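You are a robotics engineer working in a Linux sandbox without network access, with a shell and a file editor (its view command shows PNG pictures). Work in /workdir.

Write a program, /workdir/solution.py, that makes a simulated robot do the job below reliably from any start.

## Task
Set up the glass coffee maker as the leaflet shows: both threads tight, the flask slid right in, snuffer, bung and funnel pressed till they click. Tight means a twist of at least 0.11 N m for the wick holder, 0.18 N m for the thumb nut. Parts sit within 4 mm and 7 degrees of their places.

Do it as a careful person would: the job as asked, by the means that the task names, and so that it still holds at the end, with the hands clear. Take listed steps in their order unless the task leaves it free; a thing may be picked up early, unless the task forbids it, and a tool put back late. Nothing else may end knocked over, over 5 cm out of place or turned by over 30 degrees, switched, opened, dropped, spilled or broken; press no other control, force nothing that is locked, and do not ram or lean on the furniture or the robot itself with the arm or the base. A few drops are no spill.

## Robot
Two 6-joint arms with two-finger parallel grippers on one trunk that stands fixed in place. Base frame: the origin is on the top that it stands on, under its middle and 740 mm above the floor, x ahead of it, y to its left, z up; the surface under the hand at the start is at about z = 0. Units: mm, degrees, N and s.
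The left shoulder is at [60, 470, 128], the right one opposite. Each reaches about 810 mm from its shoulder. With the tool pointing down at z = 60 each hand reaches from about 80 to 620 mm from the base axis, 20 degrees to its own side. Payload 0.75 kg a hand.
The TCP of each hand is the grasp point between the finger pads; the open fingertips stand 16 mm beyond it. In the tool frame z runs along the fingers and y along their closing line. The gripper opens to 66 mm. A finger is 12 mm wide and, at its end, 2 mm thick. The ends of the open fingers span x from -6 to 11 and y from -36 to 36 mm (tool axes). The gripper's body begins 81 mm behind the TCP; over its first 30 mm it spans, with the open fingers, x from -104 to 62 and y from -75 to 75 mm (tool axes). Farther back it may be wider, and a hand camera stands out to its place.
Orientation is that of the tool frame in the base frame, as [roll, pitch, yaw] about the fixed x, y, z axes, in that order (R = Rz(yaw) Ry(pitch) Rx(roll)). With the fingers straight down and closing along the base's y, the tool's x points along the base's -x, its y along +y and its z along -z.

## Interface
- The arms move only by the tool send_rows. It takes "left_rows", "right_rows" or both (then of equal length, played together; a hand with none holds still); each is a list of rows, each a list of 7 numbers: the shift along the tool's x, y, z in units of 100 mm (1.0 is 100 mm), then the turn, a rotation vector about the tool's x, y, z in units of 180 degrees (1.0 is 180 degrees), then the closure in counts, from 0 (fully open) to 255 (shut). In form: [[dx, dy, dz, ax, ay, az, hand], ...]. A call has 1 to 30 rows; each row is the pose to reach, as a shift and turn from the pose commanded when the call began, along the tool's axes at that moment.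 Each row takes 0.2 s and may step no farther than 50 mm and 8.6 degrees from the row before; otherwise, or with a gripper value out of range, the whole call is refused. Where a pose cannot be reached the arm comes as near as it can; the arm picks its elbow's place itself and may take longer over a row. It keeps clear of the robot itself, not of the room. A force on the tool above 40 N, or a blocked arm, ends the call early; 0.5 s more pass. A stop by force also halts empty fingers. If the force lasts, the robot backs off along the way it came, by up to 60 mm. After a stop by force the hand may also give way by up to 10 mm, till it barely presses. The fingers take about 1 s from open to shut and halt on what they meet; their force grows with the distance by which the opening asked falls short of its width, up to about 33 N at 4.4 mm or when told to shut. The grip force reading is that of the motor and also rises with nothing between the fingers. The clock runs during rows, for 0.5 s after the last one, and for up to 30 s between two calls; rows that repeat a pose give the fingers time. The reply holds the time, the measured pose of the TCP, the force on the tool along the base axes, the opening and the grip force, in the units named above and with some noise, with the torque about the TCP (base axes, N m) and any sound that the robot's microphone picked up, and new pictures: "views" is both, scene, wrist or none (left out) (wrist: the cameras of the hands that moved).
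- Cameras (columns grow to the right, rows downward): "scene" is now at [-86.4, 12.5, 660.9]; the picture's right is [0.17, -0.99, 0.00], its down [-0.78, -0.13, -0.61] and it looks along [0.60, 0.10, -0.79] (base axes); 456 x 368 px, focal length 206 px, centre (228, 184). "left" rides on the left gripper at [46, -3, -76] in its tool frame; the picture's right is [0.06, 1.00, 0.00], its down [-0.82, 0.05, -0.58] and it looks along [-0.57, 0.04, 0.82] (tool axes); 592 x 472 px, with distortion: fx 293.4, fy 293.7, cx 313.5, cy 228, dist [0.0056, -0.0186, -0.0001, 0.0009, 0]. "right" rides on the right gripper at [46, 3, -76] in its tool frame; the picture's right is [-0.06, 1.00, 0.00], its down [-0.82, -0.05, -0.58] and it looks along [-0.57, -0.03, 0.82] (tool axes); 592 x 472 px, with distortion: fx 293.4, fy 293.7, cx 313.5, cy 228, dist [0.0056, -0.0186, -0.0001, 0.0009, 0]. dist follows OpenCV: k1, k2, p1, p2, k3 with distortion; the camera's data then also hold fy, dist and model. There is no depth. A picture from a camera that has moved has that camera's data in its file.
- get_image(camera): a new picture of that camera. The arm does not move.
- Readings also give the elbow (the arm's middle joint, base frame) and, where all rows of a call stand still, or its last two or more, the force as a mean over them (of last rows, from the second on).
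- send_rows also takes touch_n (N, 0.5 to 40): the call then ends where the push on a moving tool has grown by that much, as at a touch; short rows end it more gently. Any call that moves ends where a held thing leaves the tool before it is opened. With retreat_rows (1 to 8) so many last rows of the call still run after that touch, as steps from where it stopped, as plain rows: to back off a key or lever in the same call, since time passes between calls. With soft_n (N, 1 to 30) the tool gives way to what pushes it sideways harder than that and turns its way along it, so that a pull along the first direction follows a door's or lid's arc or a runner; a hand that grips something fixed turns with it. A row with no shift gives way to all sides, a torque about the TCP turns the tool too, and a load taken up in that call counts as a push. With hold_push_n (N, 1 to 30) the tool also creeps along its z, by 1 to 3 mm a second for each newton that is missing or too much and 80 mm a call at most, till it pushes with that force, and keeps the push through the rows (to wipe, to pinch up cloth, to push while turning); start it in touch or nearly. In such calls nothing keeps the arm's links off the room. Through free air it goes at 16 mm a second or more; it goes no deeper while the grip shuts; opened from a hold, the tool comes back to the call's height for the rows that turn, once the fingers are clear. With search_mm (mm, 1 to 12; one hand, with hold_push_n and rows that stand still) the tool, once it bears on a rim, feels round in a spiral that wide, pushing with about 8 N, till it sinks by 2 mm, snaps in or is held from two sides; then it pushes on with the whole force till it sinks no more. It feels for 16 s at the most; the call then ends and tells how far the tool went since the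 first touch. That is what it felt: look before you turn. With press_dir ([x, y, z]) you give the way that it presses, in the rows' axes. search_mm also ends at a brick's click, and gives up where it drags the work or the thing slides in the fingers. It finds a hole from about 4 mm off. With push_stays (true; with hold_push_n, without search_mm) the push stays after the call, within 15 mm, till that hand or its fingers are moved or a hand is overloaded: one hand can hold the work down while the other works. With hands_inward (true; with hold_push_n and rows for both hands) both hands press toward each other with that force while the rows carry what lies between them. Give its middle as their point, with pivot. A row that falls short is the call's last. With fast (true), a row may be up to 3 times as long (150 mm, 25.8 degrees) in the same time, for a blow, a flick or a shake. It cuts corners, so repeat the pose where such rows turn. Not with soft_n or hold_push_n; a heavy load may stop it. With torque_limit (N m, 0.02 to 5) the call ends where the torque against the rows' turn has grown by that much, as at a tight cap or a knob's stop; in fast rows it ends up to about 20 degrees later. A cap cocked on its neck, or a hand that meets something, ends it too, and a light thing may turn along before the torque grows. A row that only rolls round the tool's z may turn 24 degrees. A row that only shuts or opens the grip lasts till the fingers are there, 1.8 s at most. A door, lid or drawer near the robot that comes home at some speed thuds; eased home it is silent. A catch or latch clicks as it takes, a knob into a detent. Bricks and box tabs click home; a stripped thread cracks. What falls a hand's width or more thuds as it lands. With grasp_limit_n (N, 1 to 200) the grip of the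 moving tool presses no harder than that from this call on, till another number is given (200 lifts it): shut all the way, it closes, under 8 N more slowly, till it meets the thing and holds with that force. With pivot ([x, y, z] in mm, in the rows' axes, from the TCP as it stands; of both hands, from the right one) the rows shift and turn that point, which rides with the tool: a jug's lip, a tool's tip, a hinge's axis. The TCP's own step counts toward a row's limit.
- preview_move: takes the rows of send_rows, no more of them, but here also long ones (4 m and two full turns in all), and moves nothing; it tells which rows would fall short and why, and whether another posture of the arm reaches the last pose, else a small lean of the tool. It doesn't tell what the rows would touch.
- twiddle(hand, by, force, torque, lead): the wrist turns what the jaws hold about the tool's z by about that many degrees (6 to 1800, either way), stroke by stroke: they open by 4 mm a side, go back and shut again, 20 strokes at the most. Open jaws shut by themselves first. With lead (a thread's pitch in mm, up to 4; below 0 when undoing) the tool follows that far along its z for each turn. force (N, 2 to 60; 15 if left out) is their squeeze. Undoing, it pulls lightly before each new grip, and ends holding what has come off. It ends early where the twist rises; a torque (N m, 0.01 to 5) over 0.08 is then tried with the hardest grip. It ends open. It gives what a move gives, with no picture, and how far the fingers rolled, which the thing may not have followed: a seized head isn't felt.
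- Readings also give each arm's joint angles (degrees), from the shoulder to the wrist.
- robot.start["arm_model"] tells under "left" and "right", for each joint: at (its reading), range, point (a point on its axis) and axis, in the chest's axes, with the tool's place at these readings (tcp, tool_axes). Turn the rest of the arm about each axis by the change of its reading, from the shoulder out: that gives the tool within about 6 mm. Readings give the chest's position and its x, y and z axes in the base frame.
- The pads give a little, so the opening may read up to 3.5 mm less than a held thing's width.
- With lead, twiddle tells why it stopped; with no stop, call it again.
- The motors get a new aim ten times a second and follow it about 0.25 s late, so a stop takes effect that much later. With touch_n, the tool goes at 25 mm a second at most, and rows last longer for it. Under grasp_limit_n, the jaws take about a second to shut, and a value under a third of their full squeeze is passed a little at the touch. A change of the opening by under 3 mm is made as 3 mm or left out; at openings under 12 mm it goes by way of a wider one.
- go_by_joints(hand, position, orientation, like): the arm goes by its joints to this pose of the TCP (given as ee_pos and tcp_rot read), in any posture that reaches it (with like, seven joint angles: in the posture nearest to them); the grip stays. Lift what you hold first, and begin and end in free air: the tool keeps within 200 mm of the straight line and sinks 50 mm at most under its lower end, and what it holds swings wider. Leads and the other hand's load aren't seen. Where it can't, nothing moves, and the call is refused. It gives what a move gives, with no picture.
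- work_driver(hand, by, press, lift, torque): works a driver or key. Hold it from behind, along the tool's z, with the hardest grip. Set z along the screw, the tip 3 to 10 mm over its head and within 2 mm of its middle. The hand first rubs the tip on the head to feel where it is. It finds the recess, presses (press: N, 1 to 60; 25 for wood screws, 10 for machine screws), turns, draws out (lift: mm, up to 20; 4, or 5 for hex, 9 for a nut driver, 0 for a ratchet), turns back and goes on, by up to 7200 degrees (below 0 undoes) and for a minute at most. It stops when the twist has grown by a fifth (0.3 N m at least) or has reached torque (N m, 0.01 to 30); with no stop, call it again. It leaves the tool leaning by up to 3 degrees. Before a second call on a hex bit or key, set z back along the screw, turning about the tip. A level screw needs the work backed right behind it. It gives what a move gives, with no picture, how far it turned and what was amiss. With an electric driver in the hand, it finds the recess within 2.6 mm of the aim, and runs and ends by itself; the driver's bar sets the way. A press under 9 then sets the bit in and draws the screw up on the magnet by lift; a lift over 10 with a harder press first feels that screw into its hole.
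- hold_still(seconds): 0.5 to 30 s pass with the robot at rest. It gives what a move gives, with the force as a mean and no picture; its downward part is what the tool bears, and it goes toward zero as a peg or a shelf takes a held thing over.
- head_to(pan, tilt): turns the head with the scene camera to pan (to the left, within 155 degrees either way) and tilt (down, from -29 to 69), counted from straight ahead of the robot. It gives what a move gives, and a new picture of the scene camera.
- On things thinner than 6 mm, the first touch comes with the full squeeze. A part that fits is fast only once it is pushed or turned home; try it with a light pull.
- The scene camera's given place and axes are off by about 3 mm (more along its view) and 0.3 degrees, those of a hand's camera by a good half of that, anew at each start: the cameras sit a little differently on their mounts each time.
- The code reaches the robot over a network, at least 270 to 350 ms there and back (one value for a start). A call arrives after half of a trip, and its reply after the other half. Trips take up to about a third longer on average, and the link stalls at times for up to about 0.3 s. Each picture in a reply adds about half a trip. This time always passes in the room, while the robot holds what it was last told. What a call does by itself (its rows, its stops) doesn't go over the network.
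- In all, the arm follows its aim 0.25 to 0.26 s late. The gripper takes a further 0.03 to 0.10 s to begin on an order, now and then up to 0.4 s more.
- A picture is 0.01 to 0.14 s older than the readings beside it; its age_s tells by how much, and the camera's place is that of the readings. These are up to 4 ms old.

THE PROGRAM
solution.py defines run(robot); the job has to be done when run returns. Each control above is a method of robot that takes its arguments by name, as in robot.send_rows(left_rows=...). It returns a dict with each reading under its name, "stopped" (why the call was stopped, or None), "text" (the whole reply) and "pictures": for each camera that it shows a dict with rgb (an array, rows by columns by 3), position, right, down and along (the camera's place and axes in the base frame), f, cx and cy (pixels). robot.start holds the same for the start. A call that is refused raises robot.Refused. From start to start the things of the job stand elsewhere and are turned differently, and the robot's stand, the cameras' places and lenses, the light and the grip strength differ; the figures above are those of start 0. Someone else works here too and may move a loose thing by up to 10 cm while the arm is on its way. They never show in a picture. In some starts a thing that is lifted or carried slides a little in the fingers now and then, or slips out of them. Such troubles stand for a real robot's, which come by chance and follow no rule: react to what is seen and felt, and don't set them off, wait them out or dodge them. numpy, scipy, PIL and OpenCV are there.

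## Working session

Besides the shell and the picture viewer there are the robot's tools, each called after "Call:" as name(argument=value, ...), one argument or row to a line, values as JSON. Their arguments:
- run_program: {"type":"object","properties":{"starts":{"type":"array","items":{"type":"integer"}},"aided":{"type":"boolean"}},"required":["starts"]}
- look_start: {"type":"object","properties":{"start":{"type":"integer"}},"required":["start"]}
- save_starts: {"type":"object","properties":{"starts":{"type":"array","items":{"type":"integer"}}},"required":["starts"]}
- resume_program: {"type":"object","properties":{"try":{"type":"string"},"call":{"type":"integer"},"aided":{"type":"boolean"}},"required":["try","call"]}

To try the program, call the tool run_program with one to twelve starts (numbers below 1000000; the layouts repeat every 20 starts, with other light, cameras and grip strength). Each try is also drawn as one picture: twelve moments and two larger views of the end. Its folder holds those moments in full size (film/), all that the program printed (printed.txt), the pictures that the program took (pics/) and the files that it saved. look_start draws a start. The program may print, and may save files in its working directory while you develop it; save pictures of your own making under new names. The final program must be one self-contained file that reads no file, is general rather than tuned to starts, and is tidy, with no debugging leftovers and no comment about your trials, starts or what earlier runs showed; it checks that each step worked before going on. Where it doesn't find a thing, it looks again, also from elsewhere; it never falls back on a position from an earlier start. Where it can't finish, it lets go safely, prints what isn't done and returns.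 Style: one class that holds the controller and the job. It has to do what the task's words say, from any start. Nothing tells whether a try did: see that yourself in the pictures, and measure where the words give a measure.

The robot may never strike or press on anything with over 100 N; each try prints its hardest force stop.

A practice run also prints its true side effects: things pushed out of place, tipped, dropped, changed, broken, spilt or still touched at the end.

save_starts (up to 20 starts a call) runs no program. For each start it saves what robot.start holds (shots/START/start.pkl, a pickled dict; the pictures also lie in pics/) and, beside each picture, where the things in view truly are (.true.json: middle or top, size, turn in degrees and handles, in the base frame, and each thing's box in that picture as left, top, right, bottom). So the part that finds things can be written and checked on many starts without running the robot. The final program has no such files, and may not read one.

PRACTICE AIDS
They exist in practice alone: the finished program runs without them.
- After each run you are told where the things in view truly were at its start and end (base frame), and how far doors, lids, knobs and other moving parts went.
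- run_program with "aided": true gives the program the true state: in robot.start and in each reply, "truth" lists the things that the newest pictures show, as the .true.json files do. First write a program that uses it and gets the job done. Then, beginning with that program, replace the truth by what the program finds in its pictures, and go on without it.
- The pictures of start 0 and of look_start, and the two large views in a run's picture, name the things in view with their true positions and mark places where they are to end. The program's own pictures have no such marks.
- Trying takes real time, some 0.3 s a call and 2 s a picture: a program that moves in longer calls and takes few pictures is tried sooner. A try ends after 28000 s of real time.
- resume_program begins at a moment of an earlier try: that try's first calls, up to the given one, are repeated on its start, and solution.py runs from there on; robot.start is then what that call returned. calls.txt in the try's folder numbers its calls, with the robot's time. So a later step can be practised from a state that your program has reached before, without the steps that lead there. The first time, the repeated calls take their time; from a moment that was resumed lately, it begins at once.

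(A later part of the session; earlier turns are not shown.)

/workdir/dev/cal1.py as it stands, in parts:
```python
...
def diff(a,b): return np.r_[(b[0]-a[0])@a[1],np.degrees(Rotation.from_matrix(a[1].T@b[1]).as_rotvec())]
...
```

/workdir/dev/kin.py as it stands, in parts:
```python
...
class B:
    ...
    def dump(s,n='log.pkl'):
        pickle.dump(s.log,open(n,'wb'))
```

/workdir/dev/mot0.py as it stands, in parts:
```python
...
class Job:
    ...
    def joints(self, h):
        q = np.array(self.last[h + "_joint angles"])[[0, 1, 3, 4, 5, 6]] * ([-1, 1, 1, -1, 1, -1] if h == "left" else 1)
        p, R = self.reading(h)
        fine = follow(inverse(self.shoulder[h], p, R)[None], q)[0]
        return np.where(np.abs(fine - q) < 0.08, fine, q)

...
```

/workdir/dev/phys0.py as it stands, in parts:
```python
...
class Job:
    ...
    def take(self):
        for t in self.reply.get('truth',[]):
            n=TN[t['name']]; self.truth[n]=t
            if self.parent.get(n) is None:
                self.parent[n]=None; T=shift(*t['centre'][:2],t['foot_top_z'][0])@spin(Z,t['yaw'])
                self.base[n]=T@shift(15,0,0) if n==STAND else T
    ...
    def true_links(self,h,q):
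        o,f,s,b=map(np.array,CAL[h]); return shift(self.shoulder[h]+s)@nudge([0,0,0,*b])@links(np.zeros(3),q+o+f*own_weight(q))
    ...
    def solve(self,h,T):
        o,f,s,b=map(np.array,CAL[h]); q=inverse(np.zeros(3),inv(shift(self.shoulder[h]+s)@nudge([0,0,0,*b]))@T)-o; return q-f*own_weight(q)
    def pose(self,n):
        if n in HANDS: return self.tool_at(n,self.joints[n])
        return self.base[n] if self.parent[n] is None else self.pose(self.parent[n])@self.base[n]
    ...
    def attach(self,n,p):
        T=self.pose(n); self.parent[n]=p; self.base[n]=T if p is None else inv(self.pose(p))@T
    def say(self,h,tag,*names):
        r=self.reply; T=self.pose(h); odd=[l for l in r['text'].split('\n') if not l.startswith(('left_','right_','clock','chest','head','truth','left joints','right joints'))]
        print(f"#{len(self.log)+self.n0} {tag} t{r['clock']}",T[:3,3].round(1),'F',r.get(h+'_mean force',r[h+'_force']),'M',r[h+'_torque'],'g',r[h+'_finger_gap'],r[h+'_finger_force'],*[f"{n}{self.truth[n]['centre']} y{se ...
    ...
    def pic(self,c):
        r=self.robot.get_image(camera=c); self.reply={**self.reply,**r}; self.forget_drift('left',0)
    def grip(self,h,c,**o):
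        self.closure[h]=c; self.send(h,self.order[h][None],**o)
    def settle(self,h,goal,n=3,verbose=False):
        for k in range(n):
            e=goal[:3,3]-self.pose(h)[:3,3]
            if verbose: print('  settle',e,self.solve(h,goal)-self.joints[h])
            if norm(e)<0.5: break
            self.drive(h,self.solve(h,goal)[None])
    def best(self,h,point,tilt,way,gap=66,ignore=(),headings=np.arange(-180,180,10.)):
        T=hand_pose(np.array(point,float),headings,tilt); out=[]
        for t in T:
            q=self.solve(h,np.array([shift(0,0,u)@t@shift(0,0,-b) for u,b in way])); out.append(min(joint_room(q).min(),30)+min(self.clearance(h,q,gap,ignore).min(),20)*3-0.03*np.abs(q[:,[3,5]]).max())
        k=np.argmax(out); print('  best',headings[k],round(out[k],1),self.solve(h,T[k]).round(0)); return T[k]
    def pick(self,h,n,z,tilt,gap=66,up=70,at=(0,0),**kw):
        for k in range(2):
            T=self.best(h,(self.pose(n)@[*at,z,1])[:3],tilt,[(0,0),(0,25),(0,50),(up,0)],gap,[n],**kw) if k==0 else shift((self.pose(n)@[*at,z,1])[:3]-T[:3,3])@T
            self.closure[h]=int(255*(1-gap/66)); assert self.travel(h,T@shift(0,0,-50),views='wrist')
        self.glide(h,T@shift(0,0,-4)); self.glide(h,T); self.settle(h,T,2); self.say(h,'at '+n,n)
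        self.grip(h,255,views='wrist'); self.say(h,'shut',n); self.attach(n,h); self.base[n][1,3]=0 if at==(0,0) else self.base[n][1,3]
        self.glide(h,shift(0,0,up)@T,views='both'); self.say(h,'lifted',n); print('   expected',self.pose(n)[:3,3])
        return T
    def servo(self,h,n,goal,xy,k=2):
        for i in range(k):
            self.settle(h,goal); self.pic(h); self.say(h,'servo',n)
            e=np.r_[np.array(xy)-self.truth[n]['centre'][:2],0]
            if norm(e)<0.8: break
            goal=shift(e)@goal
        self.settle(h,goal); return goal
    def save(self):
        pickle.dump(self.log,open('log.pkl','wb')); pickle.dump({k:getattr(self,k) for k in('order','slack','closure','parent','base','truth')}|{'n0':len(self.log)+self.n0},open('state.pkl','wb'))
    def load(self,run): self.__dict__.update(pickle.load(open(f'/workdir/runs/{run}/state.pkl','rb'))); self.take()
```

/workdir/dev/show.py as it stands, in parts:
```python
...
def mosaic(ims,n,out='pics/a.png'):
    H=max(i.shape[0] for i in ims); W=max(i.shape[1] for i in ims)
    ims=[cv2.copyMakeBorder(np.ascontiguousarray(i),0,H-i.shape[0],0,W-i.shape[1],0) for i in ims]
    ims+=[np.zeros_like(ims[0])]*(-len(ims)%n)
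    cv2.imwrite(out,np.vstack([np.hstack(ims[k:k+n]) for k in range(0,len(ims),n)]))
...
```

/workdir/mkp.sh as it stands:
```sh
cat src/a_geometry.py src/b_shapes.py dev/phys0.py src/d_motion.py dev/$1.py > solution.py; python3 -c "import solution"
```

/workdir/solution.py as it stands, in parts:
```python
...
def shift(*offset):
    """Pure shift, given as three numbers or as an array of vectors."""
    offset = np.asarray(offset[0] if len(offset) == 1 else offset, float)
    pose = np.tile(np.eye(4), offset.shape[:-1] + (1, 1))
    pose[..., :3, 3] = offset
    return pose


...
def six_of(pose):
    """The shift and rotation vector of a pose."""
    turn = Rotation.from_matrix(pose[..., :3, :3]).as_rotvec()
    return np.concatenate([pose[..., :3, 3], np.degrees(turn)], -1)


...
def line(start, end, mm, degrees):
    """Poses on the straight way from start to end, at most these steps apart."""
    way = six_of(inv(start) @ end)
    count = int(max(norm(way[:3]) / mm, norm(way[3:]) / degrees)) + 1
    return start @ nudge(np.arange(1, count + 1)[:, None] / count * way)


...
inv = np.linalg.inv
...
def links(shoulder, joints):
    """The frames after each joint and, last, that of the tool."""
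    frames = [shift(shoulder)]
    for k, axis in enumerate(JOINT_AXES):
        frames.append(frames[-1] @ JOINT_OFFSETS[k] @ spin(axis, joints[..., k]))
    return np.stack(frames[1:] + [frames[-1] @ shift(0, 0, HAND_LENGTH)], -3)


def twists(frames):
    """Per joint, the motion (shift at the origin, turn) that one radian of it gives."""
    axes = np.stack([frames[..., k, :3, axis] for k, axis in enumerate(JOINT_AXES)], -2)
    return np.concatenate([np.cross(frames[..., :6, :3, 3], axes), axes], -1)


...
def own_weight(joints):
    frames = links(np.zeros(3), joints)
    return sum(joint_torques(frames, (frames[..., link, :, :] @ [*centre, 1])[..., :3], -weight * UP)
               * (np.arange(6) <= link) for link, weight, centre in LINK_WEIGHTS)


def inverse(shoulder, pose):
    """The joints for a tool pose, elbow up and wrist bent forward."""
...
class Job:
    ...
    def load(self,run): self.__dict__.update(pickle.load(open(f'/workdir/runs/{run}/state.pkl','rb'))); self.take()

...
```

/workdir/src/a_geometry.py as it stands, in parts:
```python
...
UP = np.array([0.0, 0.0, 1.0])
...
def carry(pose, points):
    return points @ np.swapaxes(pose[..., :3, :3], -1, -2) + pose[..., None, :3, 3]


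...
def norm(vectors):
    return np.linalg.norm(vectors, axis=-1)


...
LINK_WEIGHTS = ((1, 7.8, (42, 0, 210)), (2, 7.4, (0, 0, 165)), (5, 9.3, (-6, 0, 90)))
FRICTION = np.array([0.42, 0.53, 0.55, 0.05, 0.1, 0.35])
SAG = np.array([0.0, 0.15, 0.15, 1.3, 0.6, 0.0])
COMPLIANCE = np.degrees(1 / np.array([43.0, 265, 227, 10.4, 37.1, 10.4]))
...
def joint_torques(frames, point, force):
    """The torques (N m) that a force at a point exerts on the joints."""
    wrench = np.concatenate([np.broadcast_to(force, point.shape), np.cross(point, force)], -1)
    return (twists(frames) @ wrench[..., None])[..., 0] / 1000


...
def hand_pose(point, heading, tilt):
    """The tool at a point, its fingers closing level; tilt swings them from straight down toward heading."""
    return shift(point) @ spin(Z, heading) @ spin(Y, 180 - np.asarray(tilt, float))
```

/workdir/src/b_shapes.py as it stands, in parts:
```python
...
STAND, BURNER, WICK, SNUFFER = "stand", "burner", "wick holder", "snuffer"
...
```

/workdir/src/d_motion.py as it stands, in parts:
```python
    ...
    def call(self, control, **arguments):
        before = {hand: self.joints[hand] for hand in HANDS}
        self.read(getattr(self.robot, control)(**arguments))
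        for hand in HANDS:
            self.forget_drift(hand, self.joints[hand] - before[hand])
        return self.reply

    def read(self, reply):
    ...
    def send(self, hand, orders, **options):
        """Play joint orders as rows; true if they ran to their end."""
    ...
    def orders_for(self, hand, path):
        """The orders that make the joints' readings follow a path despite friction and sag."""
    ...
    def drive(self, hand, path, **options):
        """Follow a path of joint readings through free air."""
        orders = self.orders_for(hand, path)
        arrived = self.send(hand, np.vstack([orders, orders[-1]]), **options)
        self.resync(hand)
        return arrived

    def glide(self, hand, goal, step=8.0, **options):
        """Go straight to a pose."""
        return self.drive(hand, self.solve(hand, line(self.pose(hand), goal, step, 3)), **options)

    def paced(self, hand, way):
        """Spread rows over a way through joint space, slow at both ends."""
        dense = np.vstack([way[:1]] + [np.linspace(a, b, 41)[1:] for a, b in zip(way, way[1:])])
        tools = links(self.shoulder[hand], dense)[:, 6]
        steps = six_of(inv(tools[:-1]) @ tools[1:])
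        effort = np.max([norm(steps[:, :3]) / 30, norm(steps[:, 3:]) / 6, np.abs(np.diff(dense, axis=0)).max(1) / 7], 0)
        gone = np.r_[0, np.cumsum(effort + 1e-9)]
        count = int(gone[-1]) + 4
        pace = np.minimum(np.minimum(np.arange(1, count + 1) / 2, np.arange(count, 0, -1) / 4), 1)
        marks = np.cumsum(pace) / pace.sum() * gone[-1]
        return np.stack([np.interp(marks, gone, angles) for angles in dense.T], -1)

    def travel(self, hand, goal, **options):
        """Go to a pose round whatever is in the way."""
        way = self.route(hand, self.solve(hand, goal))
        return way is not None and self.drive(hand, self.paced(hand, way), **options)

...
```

Call:
run_program(
  starts=[1],
  aided=true,
)

```text
start 1: the program ran to its end; ended at 90 s after 38 calls; force stops 0; side effects: coffee wick is still touched; picture: runs/010_start1/film.png
truly, at the start (base frame, mm): coffee maker stand middle [221.0, -12.0, 104.0], turned 94.0 degrees; spirit burner middle [297.0, -221.0, 18.0], turned 106.0 degrees; flask bracket middle [101.0, -177.0, 10.0], turned 104.0 degrees; coffee flask middle [233.0, 204.0, 63.0], turned 69.0 degrees; filter rod middle [100.0, 288.0, 75.0], turned 57.0 degrees; funnel lid middle [243.0, 323.0, 17.0], turned 119.0 degrees; wick holder middle [354.0, 8.0, 14.0], turned 67.0 degrees; snuffer cap middle [257.0, -321.0, 9.0], turned 61.0 degrees; thumb nut middle [168.0, -379.0, 12.0], turned 70.0 degrees; rubber bung middle [351.0, 95.0, 12.0], turned 110.0 degrees; glass funnel middle [56.0, 221.0, 127.0], turned 57.0 degrees; funnel holder middle [70.0, 248.0, 65.0], turned 57.0 degrees
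truly, at the end (base frame, mm): coffee maker stand middle [221.0, -12.0, 104.0], turned 94.0 degrees; spirit burner middle [224.0, 10.0, 29.0], turned 126.0 degrees; flask bracket middle [101.0, -177.0, 10.0], turned 104.0 degrees; coffee flask middle [233.0, 204.0, 63.0], turned 69.0 degrees; filter rod middle [100.0, 288.0, 75.0], turned 57.0 degrees; funnel lid middle [243.0, 323.0, 17.0], turned 119.0 degrees; wick holder middle [357.0, 6.0, 76.0], turned 68.0 degrees; snuffer cap middle [257.0, -321.0, 9.0], turned 61.0 degrees; thumb nut middle [168.0, -379.0, 12.0], turned 70.0 degrees; rubber bung middle [351.0, 95.0, 12.0], turned 110.0 degrees; glass funnel middle [56.0, 221.0, 127.0], turned 57.0 degrees; funnel holder middle [70.0, 248.0, 65.0], turned 57.0 degrees
F [0.7, -0.3, -3.2] M [0.04, -0.01, 0.01] g 50.6 31.8 burner[298.0, -220.0, 88.0] y106.0 t0
   expected [ 297.05 -218.98   70.2 ]
  best 70.0 36.8 [70. 34. 78.  4. 66.  2.]
  settle [-0.97  0.94 -1.91] [ 0.04  0.51 -0.5   0.25  0.39  0.33]
  settle [ 0.73 -0.39 -0.42] [-0.11 -0.11  0.27  0.05 -0.3  -0.41]
  settle [-0.83  1.12  2.53] [ 0.2  -0.17 -0.21 -0.18  0.12  0.11]
  settle [ 1.93 -0.21  1.1 ] [-0.23 -0.03 -0.16  0.03  0.12  0.11]
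  settle [-3.21  0.41 -1.07] [ 0.39  0.02  0.18 -0.06 -0.07  0.14]
#16 over t36.8 [217.2   4.3  70.8] F [1.5, 6.3, -0.4] M [-0.04, 0.02, 0.04] g 50.6 32.2 burner[221.0, 6.0, 65.0] y126.0 t0 stand[221.0, -12.0, 104.0] y94.0 t0
[219.95   2.96   0.  ]
  settle [-1.35  0.39 -1.85] [ 0.27  0.06  0.27 -0.27 -0.41  0.56]
  settle [ 1.81 -0.15  1.3 ] [-0.18 -0.16  0.02 -0.05 -0.08 -0.56]
  settle [-1.39  1.41  2.07] [ 0.15 -0.1  -0.25  0.14  0.17  0.22]
  settle [ 0.53 -1.57 -1.21] [-0.14 -0.08  0.39  0.07 -0.16 -0.06]
  settle [-0.94  1.64  2.05] [ 0.23  0.04 -0.49 -0.18  0.37  0.44]
#23 low t44.9 [218.4   4.1  43.2] F [-1.3, -5.5, -1.6] M [0.08, 0.01, 0.05] g 50.6 32.4 burner[222.0, 6.0, 37.0] y126.0 t0 stand[221.0, -12.0, 104.0] y94.0 t0 taken
#24 search t63.9 [222.2  12.1  35.7] F [-0.02, -0.45, 8.43] M [0.06, -0.08, 0.02] g 50.6 31.5 burner[226.0, 14.0, 30.0] y125.0 t2 stand[221.0, -12.0, 104.0] y94.0 t0 the right tool went since the first touch: [1.8, 0.9, -0.1]
#25 still t65.9 [221.8  12.1  35.7] F [2.49, 1.53, 8.17] M [0.06, -0.05, -0.01] g 50.6 32.0
#26 open t67.1 [215.8  12.   32. ] F [0.86, 1.08, 3.24] M [0.04, -0.05, -0.03] g 65.6 0.1 burner[224.0, 10.0, 29.0] y126.0 t13 stand[221.0, -12.0, 104.0] y94.0 t0
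#27 up t69.8 [219.4  -2.3  72.9] F [0.1, -0.7, -1.9] M [0.05, -0.01, 0.0] g 65.6 0.1 burner[224.0, 10.0, 29.0] y126.0 t13 stand[221.0, -12.0, 104.0] y94.0 t0
  settle [0.58 5.29 7.12] [ 0.13  0.01 -1.43  0.    0.48  1.1 ]
  settle [0.66 0.42 0.19] [-0.    0.   -0.04 -0.14 -0.11 -0.13]
  settle [-0.2  -1.51 -1.2 ] [-0.03 -0.02  0.26 -0.02  0.08  0.12]
  best 60.0 23.6 [57. 48. 54.  4. 76. -1.]
#36 at wick holder t85.3 [352.6   9.8  19. ] F [-3.5, -6.1, 0.7] M [-0.01, -0.02, 0.06] g 50.6 0.1 wick holder[354.0, 8.0, 14.0] y67.0 t0
#37 shut t86.7 [352.4  10.4  18.9] F [-2.85, -5.02, 1.33] M [-0.1, 0.04, -0.05] g 29.8 31.9 wick holder[354.0, 9.0, 14.0] y67.0 t0
#38 lifted t89.7 [355.1   7.   81.9] F [2.0, 3.1, -2.1] M [0.01, 0.08, -0.05] g 29.8 32.4 wick holder[357.0, 6.0, 76.0] y68.0 t1
   expected [354.85   6.38  63.02]
```

```bash
cd /workdir; cat > /tmp/t.py <<'E'
import sys; sys.path.insert(0,'/workdir')
from solution import *
L=pickle.load(open('runs/010_start1/log.pkl','rb')); h='right'; S=np.array([60.,-470,128])
def q(r):
    T=shift(r[h+'_ee_pos']); T[:3,:3]=Rotation.from_euler('xyz',r[h+'_tcp_rot'],degrees=True).as_matrix(); return inverse(S,T)
for i in range(9,23):
    a,b=L[i],L[i+1]; print(i+2,'dread',q(b)-q(a),'dslack',b['slack'][h]-a['slack'][h] if 0 else '', 'slack',b['slack'][h], b[h+'_force'],b[h+'_torque'])
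L=pickle.load(open('runs/004_start1/log.pkl','rb'))
print(L[5].keys())
E
python3 /tmp/t.py; cat dev/an2.py dev/kin.py | head -80
```

```text
11 dread [-0.91  2.47  7.75 -0.22 -1.05 -0.75] dslack  slack [-0.42  0.53  0.55 -0.05 -0.1  -0.35] [-0.6, 1.2, 2.0] [0.0, 0.07, -0.06]
12 dread [ 0.15  0.62 -0.77  0.2   0.69  0.74] dslack  slack [ 0.42  0.53 -0.55  0.05  0.1   0.35] [-2.4, -6.7, -1.0] [0.03, -0.07, 0.03]
13 dread [-0.32  0.06  0.48  0.24 -0.42 -0.51] dslack  slack [-0.42 -0.53  0.55  0.05 -0.1  -0.35] [1.3, 5.6, -1.2] [-0.06, -0.02, -0.03]
14 dread [ 0.44 -0.14 -0.05 -0.22 -0.    0.  ] dslack  slack [ 0.42 -0.53 -0.55 -0.05  0.1   0.35] [1.1, 0.2, -4.2] [0.01, 0.03, 0.05]
15 dread [-0.62 -0.05 -0.34  0.09  0.19 -0.04] dslack  slack [-0.42 -0.53 -0.55 -0.05  0.1   0.35] [-1.2, -0.4, -2.5] [0.01, -0.05, 0.05]
16 dread [ 0.84 -0.04  0.12 -0.33 -0.09  0.53] dslack  slack [ 0.42 -0.53  0.55 -0.05 -0.1   0.35] [1.5, 6.3, -0.4] [-0.04, 0.02, 0.04]
17 dread [-0.72  1.76  2.34  0.54 -3.87 -0.94] dslack  slack [-0.42  0.53  0.55  0.05 -0.1  -0.35] [-0.1, 0.7, 0.2] [-0.09, -0.01, -0.06]
18 dread [ 0.45  0.22  0.25 -0.22 -0.33  1.11] dslack  slack [ 0.42  0.53  0.55 -0.05 -0.1   0.35] [0.7, -0.1, 1.4] [-0.02, 0.06, 0.06]
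19 dread [-0.33 -0.07  0.27 -0.19 -0.25 -0.78] dslack  slack [-0.42 -0.53  0.55 -0.05 -0.1  -0.35] [0.9, 4.5, -1.4] [0.07, 0.01, -0.06]
20 dread [ 0.29 -0.01 -0.64  0.07  0.33  0.28] dslack  slack [ 0.42 -0.53 -0.55  0.05  0.1   0.35] [1.0, 1.0, -2.4] [-0.08, -0.01, 0.05]
21 dread [-0.37 -0.13  0.88  0.25 -0.53 -0.5 ] dslack  slack [-0.42 -0.53  0.55  0.05 -0.1  -0.35] [2.7, 6.3, -1.5] [-0.03, -0.05, -0.02]
22 dread [ 0.43 -0.02 -0.61 -0.15  0.4   0.71] dslack  slack [ 0.42  0.53 -0.55 -0.05  0.1   0.35] [-1.3, -5.5, -1.6] [0.08, 0.01, 0.05]
23 dread [0. 0. 0. 0. 0. 0.] dslack  slack [ 0.42  0.53 -0.55 -0.05  0.1   0.35] [-1.3, -5.5, -1.6] [0.08, 0.01, 0.05]
24 dread [ 0.09  0.91 -0.05 -0.58 -2.82  1.45] dslack  slack [ 0.42  0.53 -0.55 -0.05  0.1   0.35] [3.3, 1.6, 7.7] [0.06, -0.08, 0.02]
dict_keys(['stopped', 'text', 'clock', 'left_ee_pos', 'left_tcp_rot', 'left_force', 'left_torque', 'left_finger_gap', 'left_finger_force', 'left_joint angles', 'left_elbow', 'right_ee_pos', 'right_tcp_rot', 'right_force', 'right_torque', 'right_finger_gap', 'right_finger_force', 'right_joint angles', 'right_elbow', "right joints allow a turn about the tool's z of", 'chest position', 'chest axes', 'head pan, tilt', 'truth', 'pictures', 'cmd', 'hand', 'tag'])
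import sys; sys.path.insert(0,'dev')
from kin import *; from show import mosaic
L=pickle.load(open('runs/005_start1/log.pkl','rb'))
ims=[]
for i in (5,10,33,39,45,53):
    r=L[i]; (c,p),=r['pictures'].items(); im=np.ascontiguousarray(p['rgb'][:,:,::-1])
    for t in r['truth']:
        if 'box' in t: cv2.rectangle(im,tuple(t['box'][:2]),tuple(t['box'][2:]),(255,0,255),1)
    ims.append(im[::-1,::-1])
print(L[5]['truth'][:3])
mosaic(ims,3)
import numpy as np, cv2, pickle
from scipy.spatial.transform import Rotation as Rot
DOWN=np.diag([-1.,1,-1])
def rz(a):
    c,s=np.cos(np.radians(a)),np.sin(np.radians(a)); return np.array([[c,-s,0],[s,c,0],[0,0,1]])
def ry(a):
    c,s=np.cos(np.radians(a)),np.sin(np.radians(a)); return np.array([[c,0,s],[0,1,0],[-s,0,c]])
def rx(a):
    c,s=np.cos(np.radians(a)),np.sin(np.radians(a)); return np.array([[1,0,0],[0,c,-s],[0,s,c]])
SH={'left':np.array([60.,470,128]),'right':np.array([60.,-470,128])}
UP=np.array([59.55,0,300]); LU=np.linalg.norm(UP); AU=np.degrees(np.arctan2(UP[0],UP[2])); LF=300.; LH=199.8
LO=np.array([-175,-104,2,-175,-105,-175.]); HI=np.array([175,70,178,175,126,175.])
def qint(h,q7):
    q=np.array(q7,float)[[0,1,3,4,5,6]]
    return q*np.array([-1,1,1,-1,1,-1]) if h=='left' else q
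def fk(h,q,full=False):
    R0=rz(q[0]); R1=R0@ry(q[1]); e=SH[h]+R1@UP; R2=R1@ry(q[2]); w=e+R2[:,2]*LF
    R3=R2@rz(q[3]); R4=R3@ry(q[4]); R=R4@rz(q[5]); p=w+R[:,2]*LH
    if full: return p,R,np.array([SH[h],SH[h],e,w,w,w]),np.array([R0[:,2],R0[:,1],R0[:,1],R2[:,2],R3[:,1],R[:,2]])
    return p,R
def jac(h,q):
    p,R,P,A=fk(h,q,True); return np.vstack([np.cross(A,p-P).T,A.T])
def ik(h,p,R,near=None):
    w=p-R[:,2]*LH-SH[h]; r=np.hypot(w[0],w[1]); d=np.hypot(r,w[2])
    c=(d*d-LU*LU-LF*LF)/(2*LU*LF)
    if abs(c)>1: return None
    b=np.degrees(np.arccos(c)); q0=np.degrees(np.arctan2(w[1],w[0]))
    q1=np.degrees(np.arctan2(r,w[2])-np.arctan2(LF*np.sin(np.radians(b)),LU+LF*c))-AU; q2=b+AU
    M=(rz(q0)@ry(q1+q2)).T@R
    q4=np.degrees(np.arccos(np.clip(M[2,2],-1,1))); q3=np.degrees(np.arctan2(M[1,2],M[0,2])); q5=np.degrees(np.arctan2(M[2,1],-M[2,0]))
    a=np.array([q0,q1,q2,q3,q4,q5]); b=np.array([q0,q1,q2,(q3+360)%360-180,-q4,(q5+360)%360-180])
    if near is None: return a
    return a if np.abs(a-near)[3:].sum()<=np.abs(b-near)[3:].sum() else b
class B:
    def __init__(s,robot):
        s.r=robot; s.last=robot.start; s.cmd={}; s.g={'left':0,'right':0}; s.log=[dict(robot.start)]
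        for h in ('left','right'):
            s.cmd[h]=s.read(h)
    def read(s,h):
        return np.array(s.last[h+'_ee_pos']),Rot.from_euler('xyz',s.last[h+'_tcp_rot'],degrees=True).as_matrix()
    def note(s,r,**k):
        s.last=r; d=dict(r); d['cmd']=dict(s.cmd); d.update(k); s.log.append(d); return r
    def joints(s,h,p,R):
        s.cmd[h]=(np.array(p,float),R)
        return s.note(s.r.go_by_joints(hand=h,position=[float(x) for x in p],orientation=Rot.from_matrix(R).as_euler('xyz',degrees=True).tolist()),hand=h)
    def go(s,h,p,R=None,g=None,views=None,step=30,rest=2,say=False,tag=None,**k):
        p0,R0=s.cmd[h]; p=np.array(p,float)
        if R is None: R=R0
        d=R0.T@(p-p0); w=Rot.from_matrix(R0.T@R).as_rotvec()
        n=int(min(30-rest,max(1,np.ceil(np.linalg.norm(d)/step),np.ceil(np.degrees(np.linalg.norm(w))/7))))
        if g is not None: s.g[h]=g
        rows=[[*(d*t/100),*(w*t/np.pi),s.g[h]] for t in list(np.arange(1,n+1)/n)+[1]*rest]
        a={h+'_rows':[[float(x) for x in r] for r in rows]}
        if views: a['views']=views
        s.cmd[h]=(p,R); s.note(s.r.send_rows(**a,**k),hand=h,tag=tag)
        pm,Rm=s.read(h)
        odd=[l for l in s.last['text'].split('\n') if not l.startswith(('left_','right_','chest','head','clock')) and 'joints allow' not in l]
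        if say or odd: print(h,'to',p.round(1),'err',(pm-p).round(1),np.degrees(Rot.from_matrix(Rm@R.T).as_rotvec()).round(1),'F',s.last[h+'_force'],s.last['stopped'],odd)
        return s.last
    def pic(s,c,tag=None): return s.note(s.r.get_image(camera=c),tag=tag)
    def dump(s,n='log.pkl'):
        pickle.dump(s.log,open(n,'wb'))
```

```bash
cd /workdir; cat > dev/e2.py <<'E'

def run(robot):
    j=Job(robot); D=[]
    try:
        j.travel('left',hand_pose([300,380,300],0,0))
        h='right'; j.travel(h,hand_pose([330,-120,150],50,0)); rng=np.random.default_rng(1)
        def go(tag,orders):
            j.send(h,np.array(orders)); D.append((tag,np.array(orders),j.joints[h].copy(),j.reply[h+'_force'],j.reply[h+'_torque'],j.reply['clock']))
        o=j.order[h].copy(); c=o.copy()
        for k in range(2):
            for s in [1]*9+[-1]*18+[1]*9:
                o=o+s*0.17*np.array([1,1,1,.4,.4,1]); go('ramp',[o,o])
        for k in range(50):
            o=c+rng.uniform(-1,1,6)*[1,1.2,1.2,.6,.6,1]; go('step',[o,o])
        for k in range(3):
            j.call('hold_still',seconds=2); D.append(('wait',o[None],j.joints[h].copy(),j.reply[h+'_force'],j.reply[h+'_torque'],j.reply['clock']))
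        for k in range(24):
            o=c+rng.uniform(-1,1,6)*1.0; A=np.linspace(1.9,.7,10)*(-1)**np.arange(10)
            go('dither%d'%(k%2),[o+a*FRICTION for a in np.repeat(A,1+k%2)]+[o,o])
        for k in range(16):
            o=c+rng.uniform(-1,1,6)*.5
            go('uni',[o-1.5,o-2,o-2,o-1.4,o-.9,o-.5,o-.2,o,o])
    finally: pickle.dump(D,open('D.pkl','wb'))
E
sh mkp.sh e2
```

```text
(no output)
```

Call:
run_program(
  starts=[1],
  aided=true,
)

```text
start 1: the program ran to its end; ended at 311 s after 167 calls; force stops 0; side effects: none; picture: runs/011_start1/film.png
truly, at the start (base frame, mm): coffee maker stand middle [221.0, -12.0, 104.0], turned 94.0 degrees; spirit burner middle [297.0, -221.0, 18.0], turned 106.0 degrees; flask bracket middle [101.0, -177.0, 10.0], turned 104.0 degrees; coffee flask middle [233.0, 204.0, 63.0], turned 69.0 degrees; filter rod middle [100.0, 288.0, 75.0], turned 57.0 degrees; funnel lid middle [243.0, 323.0, 17.0], turned 119.0 degrees; wick holder middle [354.0, 8.0, 14.0], turned 67.0 degrees; snuffer cap middle [257.0, -321.0, 9.0], turned 61.0 degrees; thumb nut middle [168.0, -379.0, 12.0], turned 70.0 degrees; rubber bung middle [351.0, 95.0, 12.0], turned 110.0 degrees; glass funnel middle [56.0, 221.0, 127.0], turned 57.0 degrees; funnel holder middle [70.0, 248.0, 65.0], turned 57.0 degrees
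truly, at the end (base frame, mm): coffee maker stand middle [221.0, -12.0, 104.0], turned 94.0 degrees; spirit burner middle [297.0, -221.0, 18.0], turned 106.0 degrees; flask bracket middle [101.0, -177.0, 10.0], turned 104.0 degrees; coffee flask middle [233.0, 204.0, 63.0], turned 69.0 degrees; filter rod middle [100.0, 288.0, 75.0], turned 57.0 degrees; funnel lid middle [243.0, 323.0, 17.0], turned 119.0 degrees; wick holder middle [354.0, 8.0, 14.0], turned 67.0 degrees; snuffer cap middle [257.0, -321.0, 9.0], turned 61.0 degrees; thumb nut middle [168.0, -379.0, 12.0], turned 70.0 degrees; rubber bung middle [351.0, 95.0, 12.0], turned 110.0 degrees; glass funnel middle [56.0, 221.0, 127.0], turned 57.0 degrees; funnel holder middle [70.0, 248.0, 65.0], turned 57.0 degrees
```

```bash
cd /workdir; cat > dev/plot.py <<'E'
import cv2,numpy as np
def plot(series,W=560,H=300,title='',lines=True):
    im=np.full((H,W,3),255,np.uint8); A=np.vstack([np.c_[x,y] for x,y in series]); lo,hi=A.min(0),A.max(0); pad=(hi-lo)*.05+1e-6; lo-=pad;hi+=pad
    f=lambda P:np.c_[(P[:,0]-lo[0])/(hi[0]-lo[0])*W,H-(P[:,1]-lo[1])/(hi[1]-lo[1])*H].astype(np.int32)
    for ax in(0,1):
        st=10**np.floor(np.log10((hi-lo)[ax]/2.5)); st*=2 if (hi-lo)[ax]/st>12 else 1
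        for v in np.arange(np.ceil(lo[ax]/st)*st,hi[ax],st):
            a,b=lo.copy(),hi.copy(); a[ax]=b[ax]=v; p=f(np.array([a,b])); cv2.line(im,tuple(p[0]),tuple(p[1]),(225,225,225),1); cv2.putText(im,'%g'%round(v,4),tuple(p[0]+[2,-2]),0,.35,(0,0,0))
    for (x,y),c in zip(series,[(200,0,0),(0,0,220),(0,150,0),(0,150,200),(180,0,180),(0,0,0)]*9):
        p=f(np.c_[x,y])
        if lines: cv2.polylines(im,[p],False,c,1,cv2.LINE_AA)
        for u in p: cv2.circle(im,tuple(u),2,c,-1)
    cv2.putText(im,title,(W//2-40,14),0,.5,(0,0,0)); return im
E
cat > /tmp/t.py <<'E'
import sys; sys.path[:0]=['/workdir','/workdir/dev']
from solution import *; from plot import plot; from show import mosaic
D=pickle.load(open('runs/011_start1/D.pkl','rb'))
O=np.array([d[1][-1] for d in D]); Q=np.array([d[2] for d in D]); T=np.array([d[0] for d in D]); E=O-Q
ims=[]
for k in range(6):
    m=T=='ramp'; ims.append(plot([(O[m,k],E[m,k])],title='ramp %d order-read vs order'%k))
dq=np.diff(Q,axis=0,prepend=Q[:1])
for k in range(6):
    ims.append(plot([(dq[T==t,k],E[T==t,k]) for t in('step','dither0','dither1','uni','wait')],title='%d order-read vs moved'%k,lines=False))
mosaic(ims,3)
for t in('dither0','dither1','uni'): print(t,E[T==t].mean(0),E[T==t].std(0))
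print(dq[T=='wait'],Q[0],own_weight(Q[0]))
F=np.array([d[3]+d[4] for d in D]); 
tau=np.array([twists(links(np.array([60.,-470,128]),q))@np.r_[f[:3],f[3:]*1000+np.cross(links(np.array([60.,-470,128]),q)[6,:3,3],f[:3])]/1000 for q,f in zip(Q,F)])
for k in range(6):
    A=np.c_[E,np.ones(len(E))]; c=np.linalg.lstsq(A,tau[:,k],rcond=None)[0]; print(k,c,(tau[:,k]-A@c).std().round(2),tau[:,k].std().round(2))
E
python3 /tmp/t.py
```

```text
dither0 [ 0.2  -1.41 -0.44 -0.13 -0.03  0.26] [0.06 0.25 0.11 0.07 0.12 0.1 ]
dither1 [ 0.19 -1.33 -0.29 -0.15 -0.13  0.23] [0.04 0.07 0.16 0.05 0.16 0.15]
uni [ 0.55 -0.68 -0.01  0.03  0.    0.46] [0.05 0.11 0.14 0.11 0.14 0.12]
[[-0.01  0.02 -0.    0.   -0.01 -0.01]
 [-0.01  0.02  0.01  0.   -0.03 -0.01]
 [-0.01  0.08 -0.08  0.    0.1   0.1 ]] [51.43 16.05 83.93  4.1  78.69  2.83] [ 0.    7.13  4.03 -0.05  0.07  0.  ]
0 [-0.4   0.06 -0.13 -0.1  -0.09  0.1   0.03] 0.21 0.24
1 [ 0.02 -0.42 -1.13 -0.02 -0.84 -0.12 -0.91] 0.23 0.62
2 [ 0.    0.76 -2.11 -0.09 -2.65 -0.09 -0.08] 0.37 0.86
3 [-0.19 -0.    0.03 -0.19  0.03 -0.03  0.02] 0.1 0.12
4 [-0.02  0.78 -1.03 -0.05 -1.54  0.    0.39] 0.21 0.48
5 [-0.01 -0.01 -0.01 -0.11  0.01 -0.11  0.  ] 0.03 0.04
```

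View /workdir/pics/a.png

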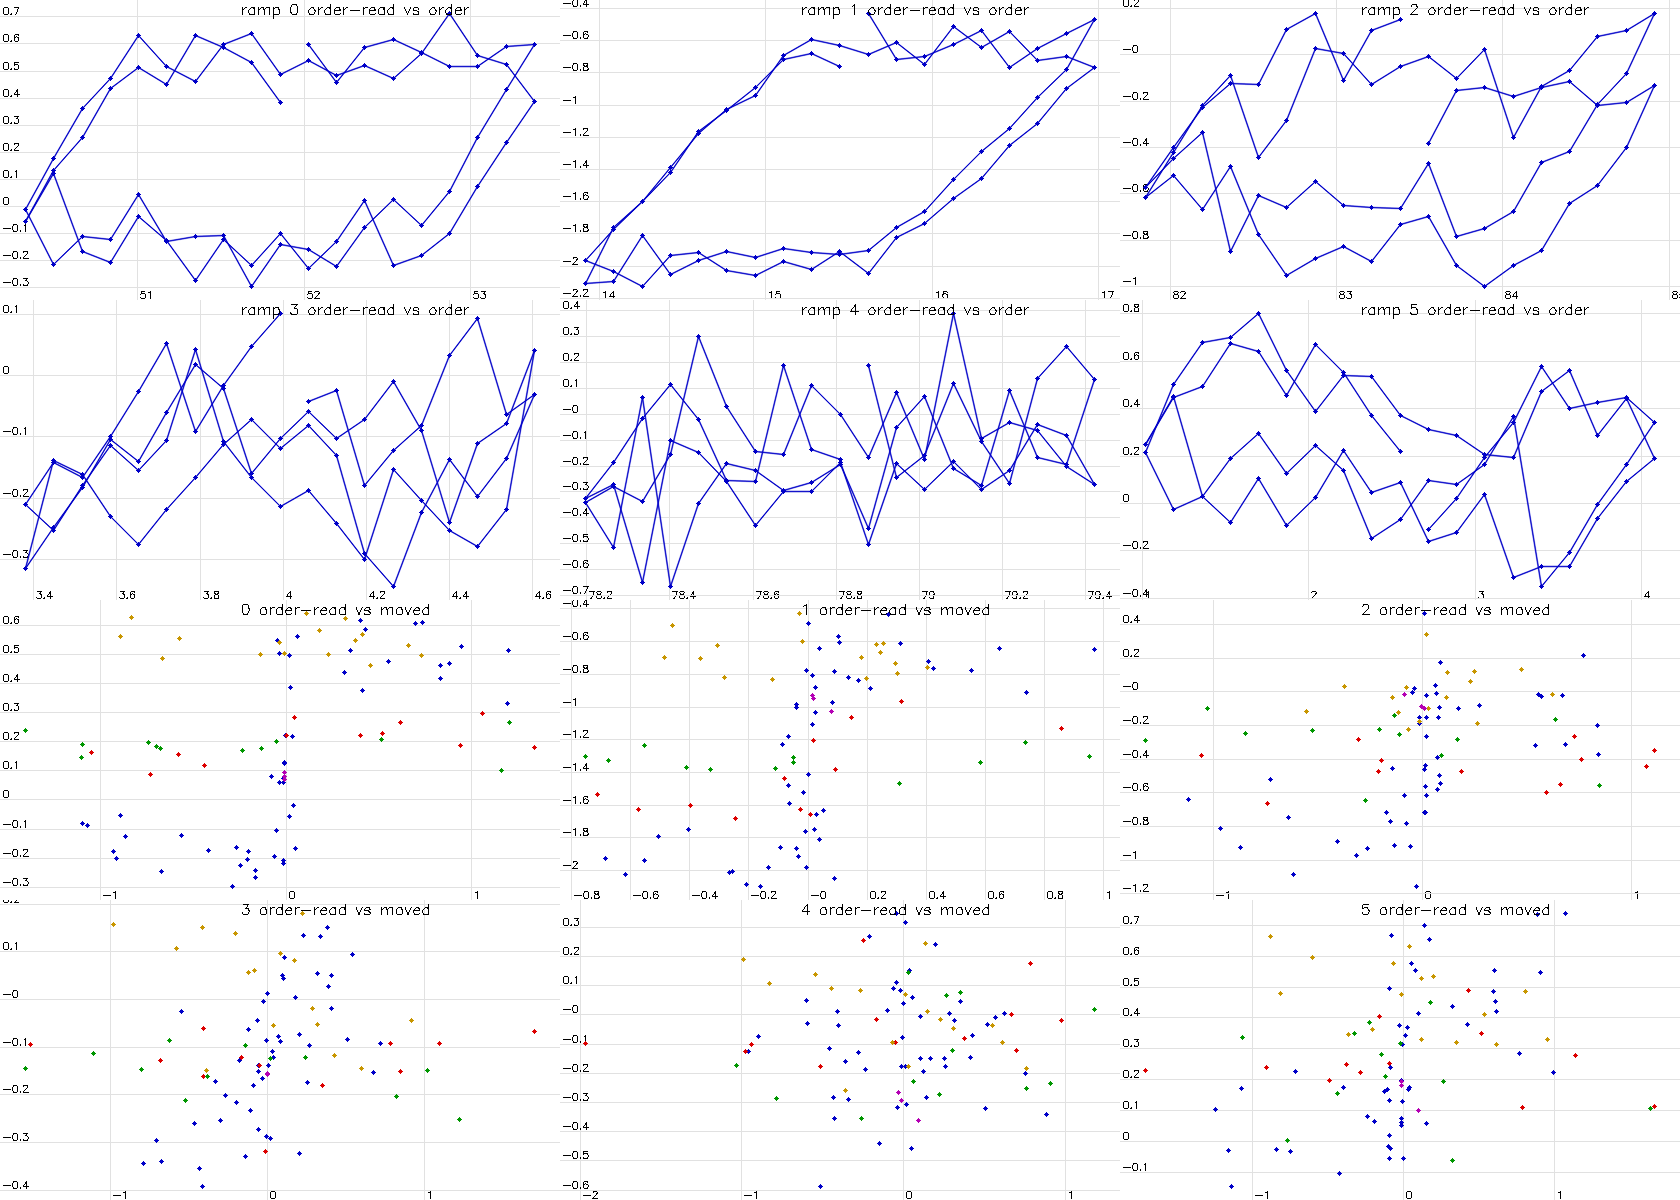

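```bash
cd /workdir; cat > /tmp/t.py <<'E'
import sys; sys.path[:0]=['/workdir','/workdir/dev']
from solution import *; from plot import plot; from show import mosaic
D=pickle.load(open('runs/011_start1/D.pkl','rb'))
O=np.array([d[1][-1] for d in D]); Q=np.array([d[2] for d in D]); T=np.array([d[0] for d in D]); E=O-Q; S=np.array([60.,-470,128])
A=links(S,O)[:,6]; B=links(S,Q)[:,6]; e=six_of(inv(A)@B)
for t in('dither0','dither1','uni','step'): print(t,e[T==t].mean(0),e[T==t].std(0))
print(np.corrcoef(E[T=='uni'].T)); print(np.corrcoef(E[T=='dither1'].T))
print(np.c_[O[:20,4],Q[:20,4],O[:20,2],Q[:20,2],O[:20,0],Q[:20,0]].round(2))
E
python3 /tmp/t.py
```

```text
dither0 [ 1.88 -2.12 12.94 -0.02  1.87  0.1 ] [0.82 0.54 1.53 0.08 0.21 0.15]
dither1 [ 1.56 -1.8  11.6  -0.05  1.74  0.1 ] [0.59 0.29 0.55 0.06 0.14 0.15]
uni [-0.42 -4.65  5.03  0.08  0.65  0.12] [0.37 0.35 0.65 0.1  0.13 0.07]
step [ 2.09 -1.56 12.05 -0.01  1.8   0.02] [1.93 2.32 4.6  0.14 0.68 0.37]
[[ 1.    0.32 -0.26 -0.54  0.37  0.73]
 [ 0.32  1.   -0.69 -0.09  0.68  0.13]
 [-0.26 -0.69  1.    0.28 -0.85 -0.26]
 [-0.54 -0.09  0.28  1.   -0.09 -0.69]
 [ 0.37  0.68 -0.85 -0.09  1.    0.16]
 [ 0.73  0.13 -0.26 -0.69  0.16  1.  ]]
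[[ 1.   -0.17  0.2  -0.1   0.09  0.2 ]
 [-0.17  1.   -0.72  0.05  0.55 -0.08]
 [ 0.2  -0.72  1.    0.01 -0.62 -0.07]
 [-0.1   0.05  0.01  1.   -0.35  0.42]
 [ 0.09  0.55 -0.62 -0.35  1.   -0.34]
 [ 0.2  -0.08 -0.07  0.42 -0.34  1.  ]]
[[78.88 78.69 83.55 83.93 52.02 51.43]
 [78.94 79.19 83.72 83.88 52.19 51.74]
 [79.01 79.17 83.89 84.03 52.36 51.78]
 [79.08 78.96 84.06 84.24 52.53 51.92]
 [79.15 79.25 84.23 84.37 52.7  52.14]
 [79.22 79.49 84.4  84.52 52.87 52.36]
 [79.28 79.15 84.57 84.79 53.04 52.53]
 [79.35 79.09 84.74 84.95 53.21 52.62]
 [79.42 79.29 84.91 85.05 53.38 52.79]
 [79.35 79.55 84.74 85.14 53.21 52.78]
 [79.28 79.45 84.57 85.13 53.04 52.79]
 [79.22 79.13 84.4  85.04 52.87 52.82]
 [79.15 79.42 84.23 85.08 52.7  52.78]
 [79.08 79.29 84.06 84.97 52.53 52.51]
 [79.01 78.94 83.89 84.89 52.36 52.44]
 [78.94 78.99 83.72 84.63 52.19 52.42]
 [78.88 79.32 83.55 84.25 52.02 52.18]
 [78.81 79.   83.38 84.12 51.85 51.99]
 [78.74 79.01 83.21 84.1  51.68 51.98]
 [78.67 78.97 83.04 83.87 51.51 51.62]]
```

```bash
cd /workdir; cat >> /tmp/t.py <<'E'
F=np.array([d[3] for d in D]); M=np.array([d[4] for d in D])
fr=links(S,Q); tw=twists(fr); Jv=(tw[...,:3]+np.cross(tw[...,3:],fr[:,6,None,:3,3]))/1000
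G=np.linalg.pinv(Jv)   # n,3,6
A=np.concatenate([G*E[:,None,:],np.tile(np.eye(3),(len(E),1,1))],2).reshape(-1,9)
c=np.linalg.lstsq(A,F.ravel(),rcond=None)[0]; print(c,(F.ravel()-A@c).reshape(-1,3).std(0),F.std(0)); print(1/COMPLIANCE)
print(np.linalg.lstsq(np.c_[E,np.ones(len(E))],np.c_[F,M],rcond=None)[0].T); print(G[0])
L=pickle.load(open('runs/010_start1/log.pkl','rb')); p=[r for r in L if r['pictures']][-1]['pictures']['right']; print({k:v for k,v in p.items() if k!='rgb'})
E
python3 /tmp/t.py | tail -14
```

```text
 [78.74 79.01 83.21 84.1  51.68 51.98]
 [78.67 78.97 83.04 83.87 51.51 51.62]]
[-0.52 -1.43 -1.91 -0.75 -2.55 -0.   -0.16 -0.22  3.43] [0.93 1.17 1.11] [1.57 1.94 1.43]
[0.75 4.63 3.96 0.18 0.65 0.18]
[[ 0.75 -2.46  3.26  0.53  4.87  0.05 -1.28]
 [-0.56 -3.1   3.89 -0.04  6.23  0.01 -1.58]
 [-0.06  0.78  2.72  0.07  2.31  0.28  1.95]
 [ 0.01  0.01  0.01 -0.06 -0.06 -0.01  0.  ]
 [-0.01 -0.01 -0.01 -0.06  0.01 -0.01 -0.01]
 [ 0.01  0.    0.    0.11 -0.    0.11 -0.  ]]
[[-1.49  0.84 -1.24 -0.62 -1.37 -0.  ]
 [ 1.17  1.15 -1.64  0.57 -1.81 -0.  ]
 [-0.02 -1.89 -0.57  0.03  0.52  0.  ]]
{'position': array([330.4, -31.8, 159.2]), 'right': array([-0.82,  0.57,  0.07]), 'down': array([0.49, 0.64, 0.58]), 'along': array([ 0.29,  0.51, -0.81]), 'f': 293.4, 'cx': 313.5, 'cy': 228.0, 'fy': 293.7, 'dist': array([ 0.01, -0.02, -0.  ,  0.  ,  0.  ]), 'model': 'radial', 'age_s': 0.024}
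```

```bash
cd /workdir; python3 - <<'E'
s=open('src/a_geometry.py').read()
s=s.replace("FRICTION = np.array([0.42, 0.53, 0.55, 0.05, 0.1, 0.35])","FRICTION = np.array([0.35, 0.55, 0.42, 0.06, 0.06, 0.2])")
open('src/a_geometry.py','w').write(s)
s=open('src/d_motion.py').read()
a=s.index('    def paced(')
s=s[:a]+'''    def settle(self, hand, goal, onward, tip=np.zeros(3), within=0.6):
        """Bring a point of the tool onto its line, each joint arriving the way it will go on, so friction is taken up."""
        target = self.solve(hand, goal)
        sense = np.where(self.solve(hand, shift(10 * onward) @ goal) >= target, 1, -1)
        for _ in range(5):
            miss = (carry(goal, tip) - carry(self.pose(hand), tip))[0]
            slack_wrong = self.slack[hand] * sense <= 0
            if norm(np.cross(miss, onward)) < within and abs(miss @ onward) < 2 * within and not slack_wrong.any():
                break
            back = sense * (0.15 + FRICTION / 2) * (slack_wrong | ((target - self.joints[hand]) * sense < 0.04))
            self.drive(hand, target - np.outer([1, 1, 0.6, 0.25, 0], back))
            within *= 1.15

    def bearing(self, hand, force, tip=np.zeros(3)):
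        """What to add to the joints' orders so that a point of the tool exerts a force."""
        frames = self.true_links(hand, self.joints[hand])
        return COMPLIANCE * joint_torques(frames, carry(frames[6], tip)[0], force)

'''+s[a:]
open('src/d_motion.py','w').write(s)
s=open('dev/phys0.py').read()
a=s.index('    def settle('); b=s.index('    def best(')
s=s[:a]+s[b:]
s=s.replace("self.glide(h,T@shift(0,0,-4)); self.glide(h,T); self.settle(h,T,2);","self.glide(h,T@shift(0,0,-5)); self.settle(h,T,T[:3,2]);")
a=s.index('    def servo('); b=s.index('    def save(')
s=s[:a]+'''    def servo(self,h,n,goal,xy,k=2):
        for i in range(k):
            self.settle(h,goal,-UP); self.pic(h); self.say(h,'servo',n)
            e=np.r_[np.array(xy)-self.truth[n]['centre'][:2],0]
            goal=shift((self.pose(h)[:3,3]-goal[:3,3])*[1,1,0]+e)@goal
            if norm(e)<0.6: break
        self.settle(h,goal,-UP); return goal
    def lower(self,h,goal,step=2,**o):
        self.send(h,self.orders_for(h,self.solve(h,np.concatenate([line(self.pose(h),goal,step,2),[goal,goal]]))),**o)
    def push(self,h,F,tip=np.zeros(3),n=5,**o):
        q=self.joints[h]; end=q+self.slack[h]-SAG*own_weight(q)+self.bearing(h,np.array(F,float),tip)
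        self.send(h,np.vstack([np.linspace(self.order[h],end,n+1)[1:],end,end,end]),**o)
    def dev(self,h): print('    dev',self.order[h]+SAG*own_weight(self.joints[h])-self.joints[h],'q',self.joints[h])
'''+s[b:]
open('dev/phys0.py','w').write(s)
E
cat > dev/e1.py <<'E'

def run(robot):
    j=Job(robot); h='right'
    try:
        j.travel('left',hand_pose([300,380,300],0,0))
        j.pick(h,BURNER,25,0)
        ring=j.pose(STAND)[:3,3]
        T=j.best(h,ring+[0,0,30],0,[(0,0),(20,0),(50,0)],52,[BURNER])
        j.travel(h,shift(0,0,40)@T,views='both')
        j.glide(h,shift(0,0,14)@T); G=j.servo(h,BURNER,shift(0,0,12)@T,ring[:2]); j.say(h,'low',BURNER,STAND)
        j.lower(h,shift(0,0,-14)@G,views='wrist'); j.say(h,'down',BURNER,STAND); j.dev(h)
        for F in (5,10,20,30,3):
            j.push(h,[0,0,-F]); j.say(h,'push%d'%F); j.dev(h)
        j.push(h,[0,0,0]); j.grip(h,0,views='wrist'); j.say(h,'open',BURNER,STAND); j.attach(BURNER,None); j.take()
        j.glide(h,shift(0,0,50)@T,views='wrist'); j.say(h,'up',BURNER,STAND)
        j.pick(h,WICK,18,0,50)
        T=j.best(h,ring+[0,0,55],0,[(0,0),(20,0),(50,0)],30,[WICK,BURNER])
        j.travel(h,shift(0,0,40)@T,views='both'); j.glide(h,shift(0,0,12)@T); G=j.servo(h,WICK,shift(0,0,9)@T,j.truth[BURNER]['centre'][:2])
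        j.lower(h,shift(0,0,-8)@G,views='wrist'); j.say(h,'down',WICK,BURNER); j.dev(h)
        j.lower(h,shift(0,0,-14)@G,views='wrist'); j.say(h,'down',WICK,BURNER); j.dev(h)
    finally: j.save()
E
sh mkp.sh e1
```

```text
(no output)
```

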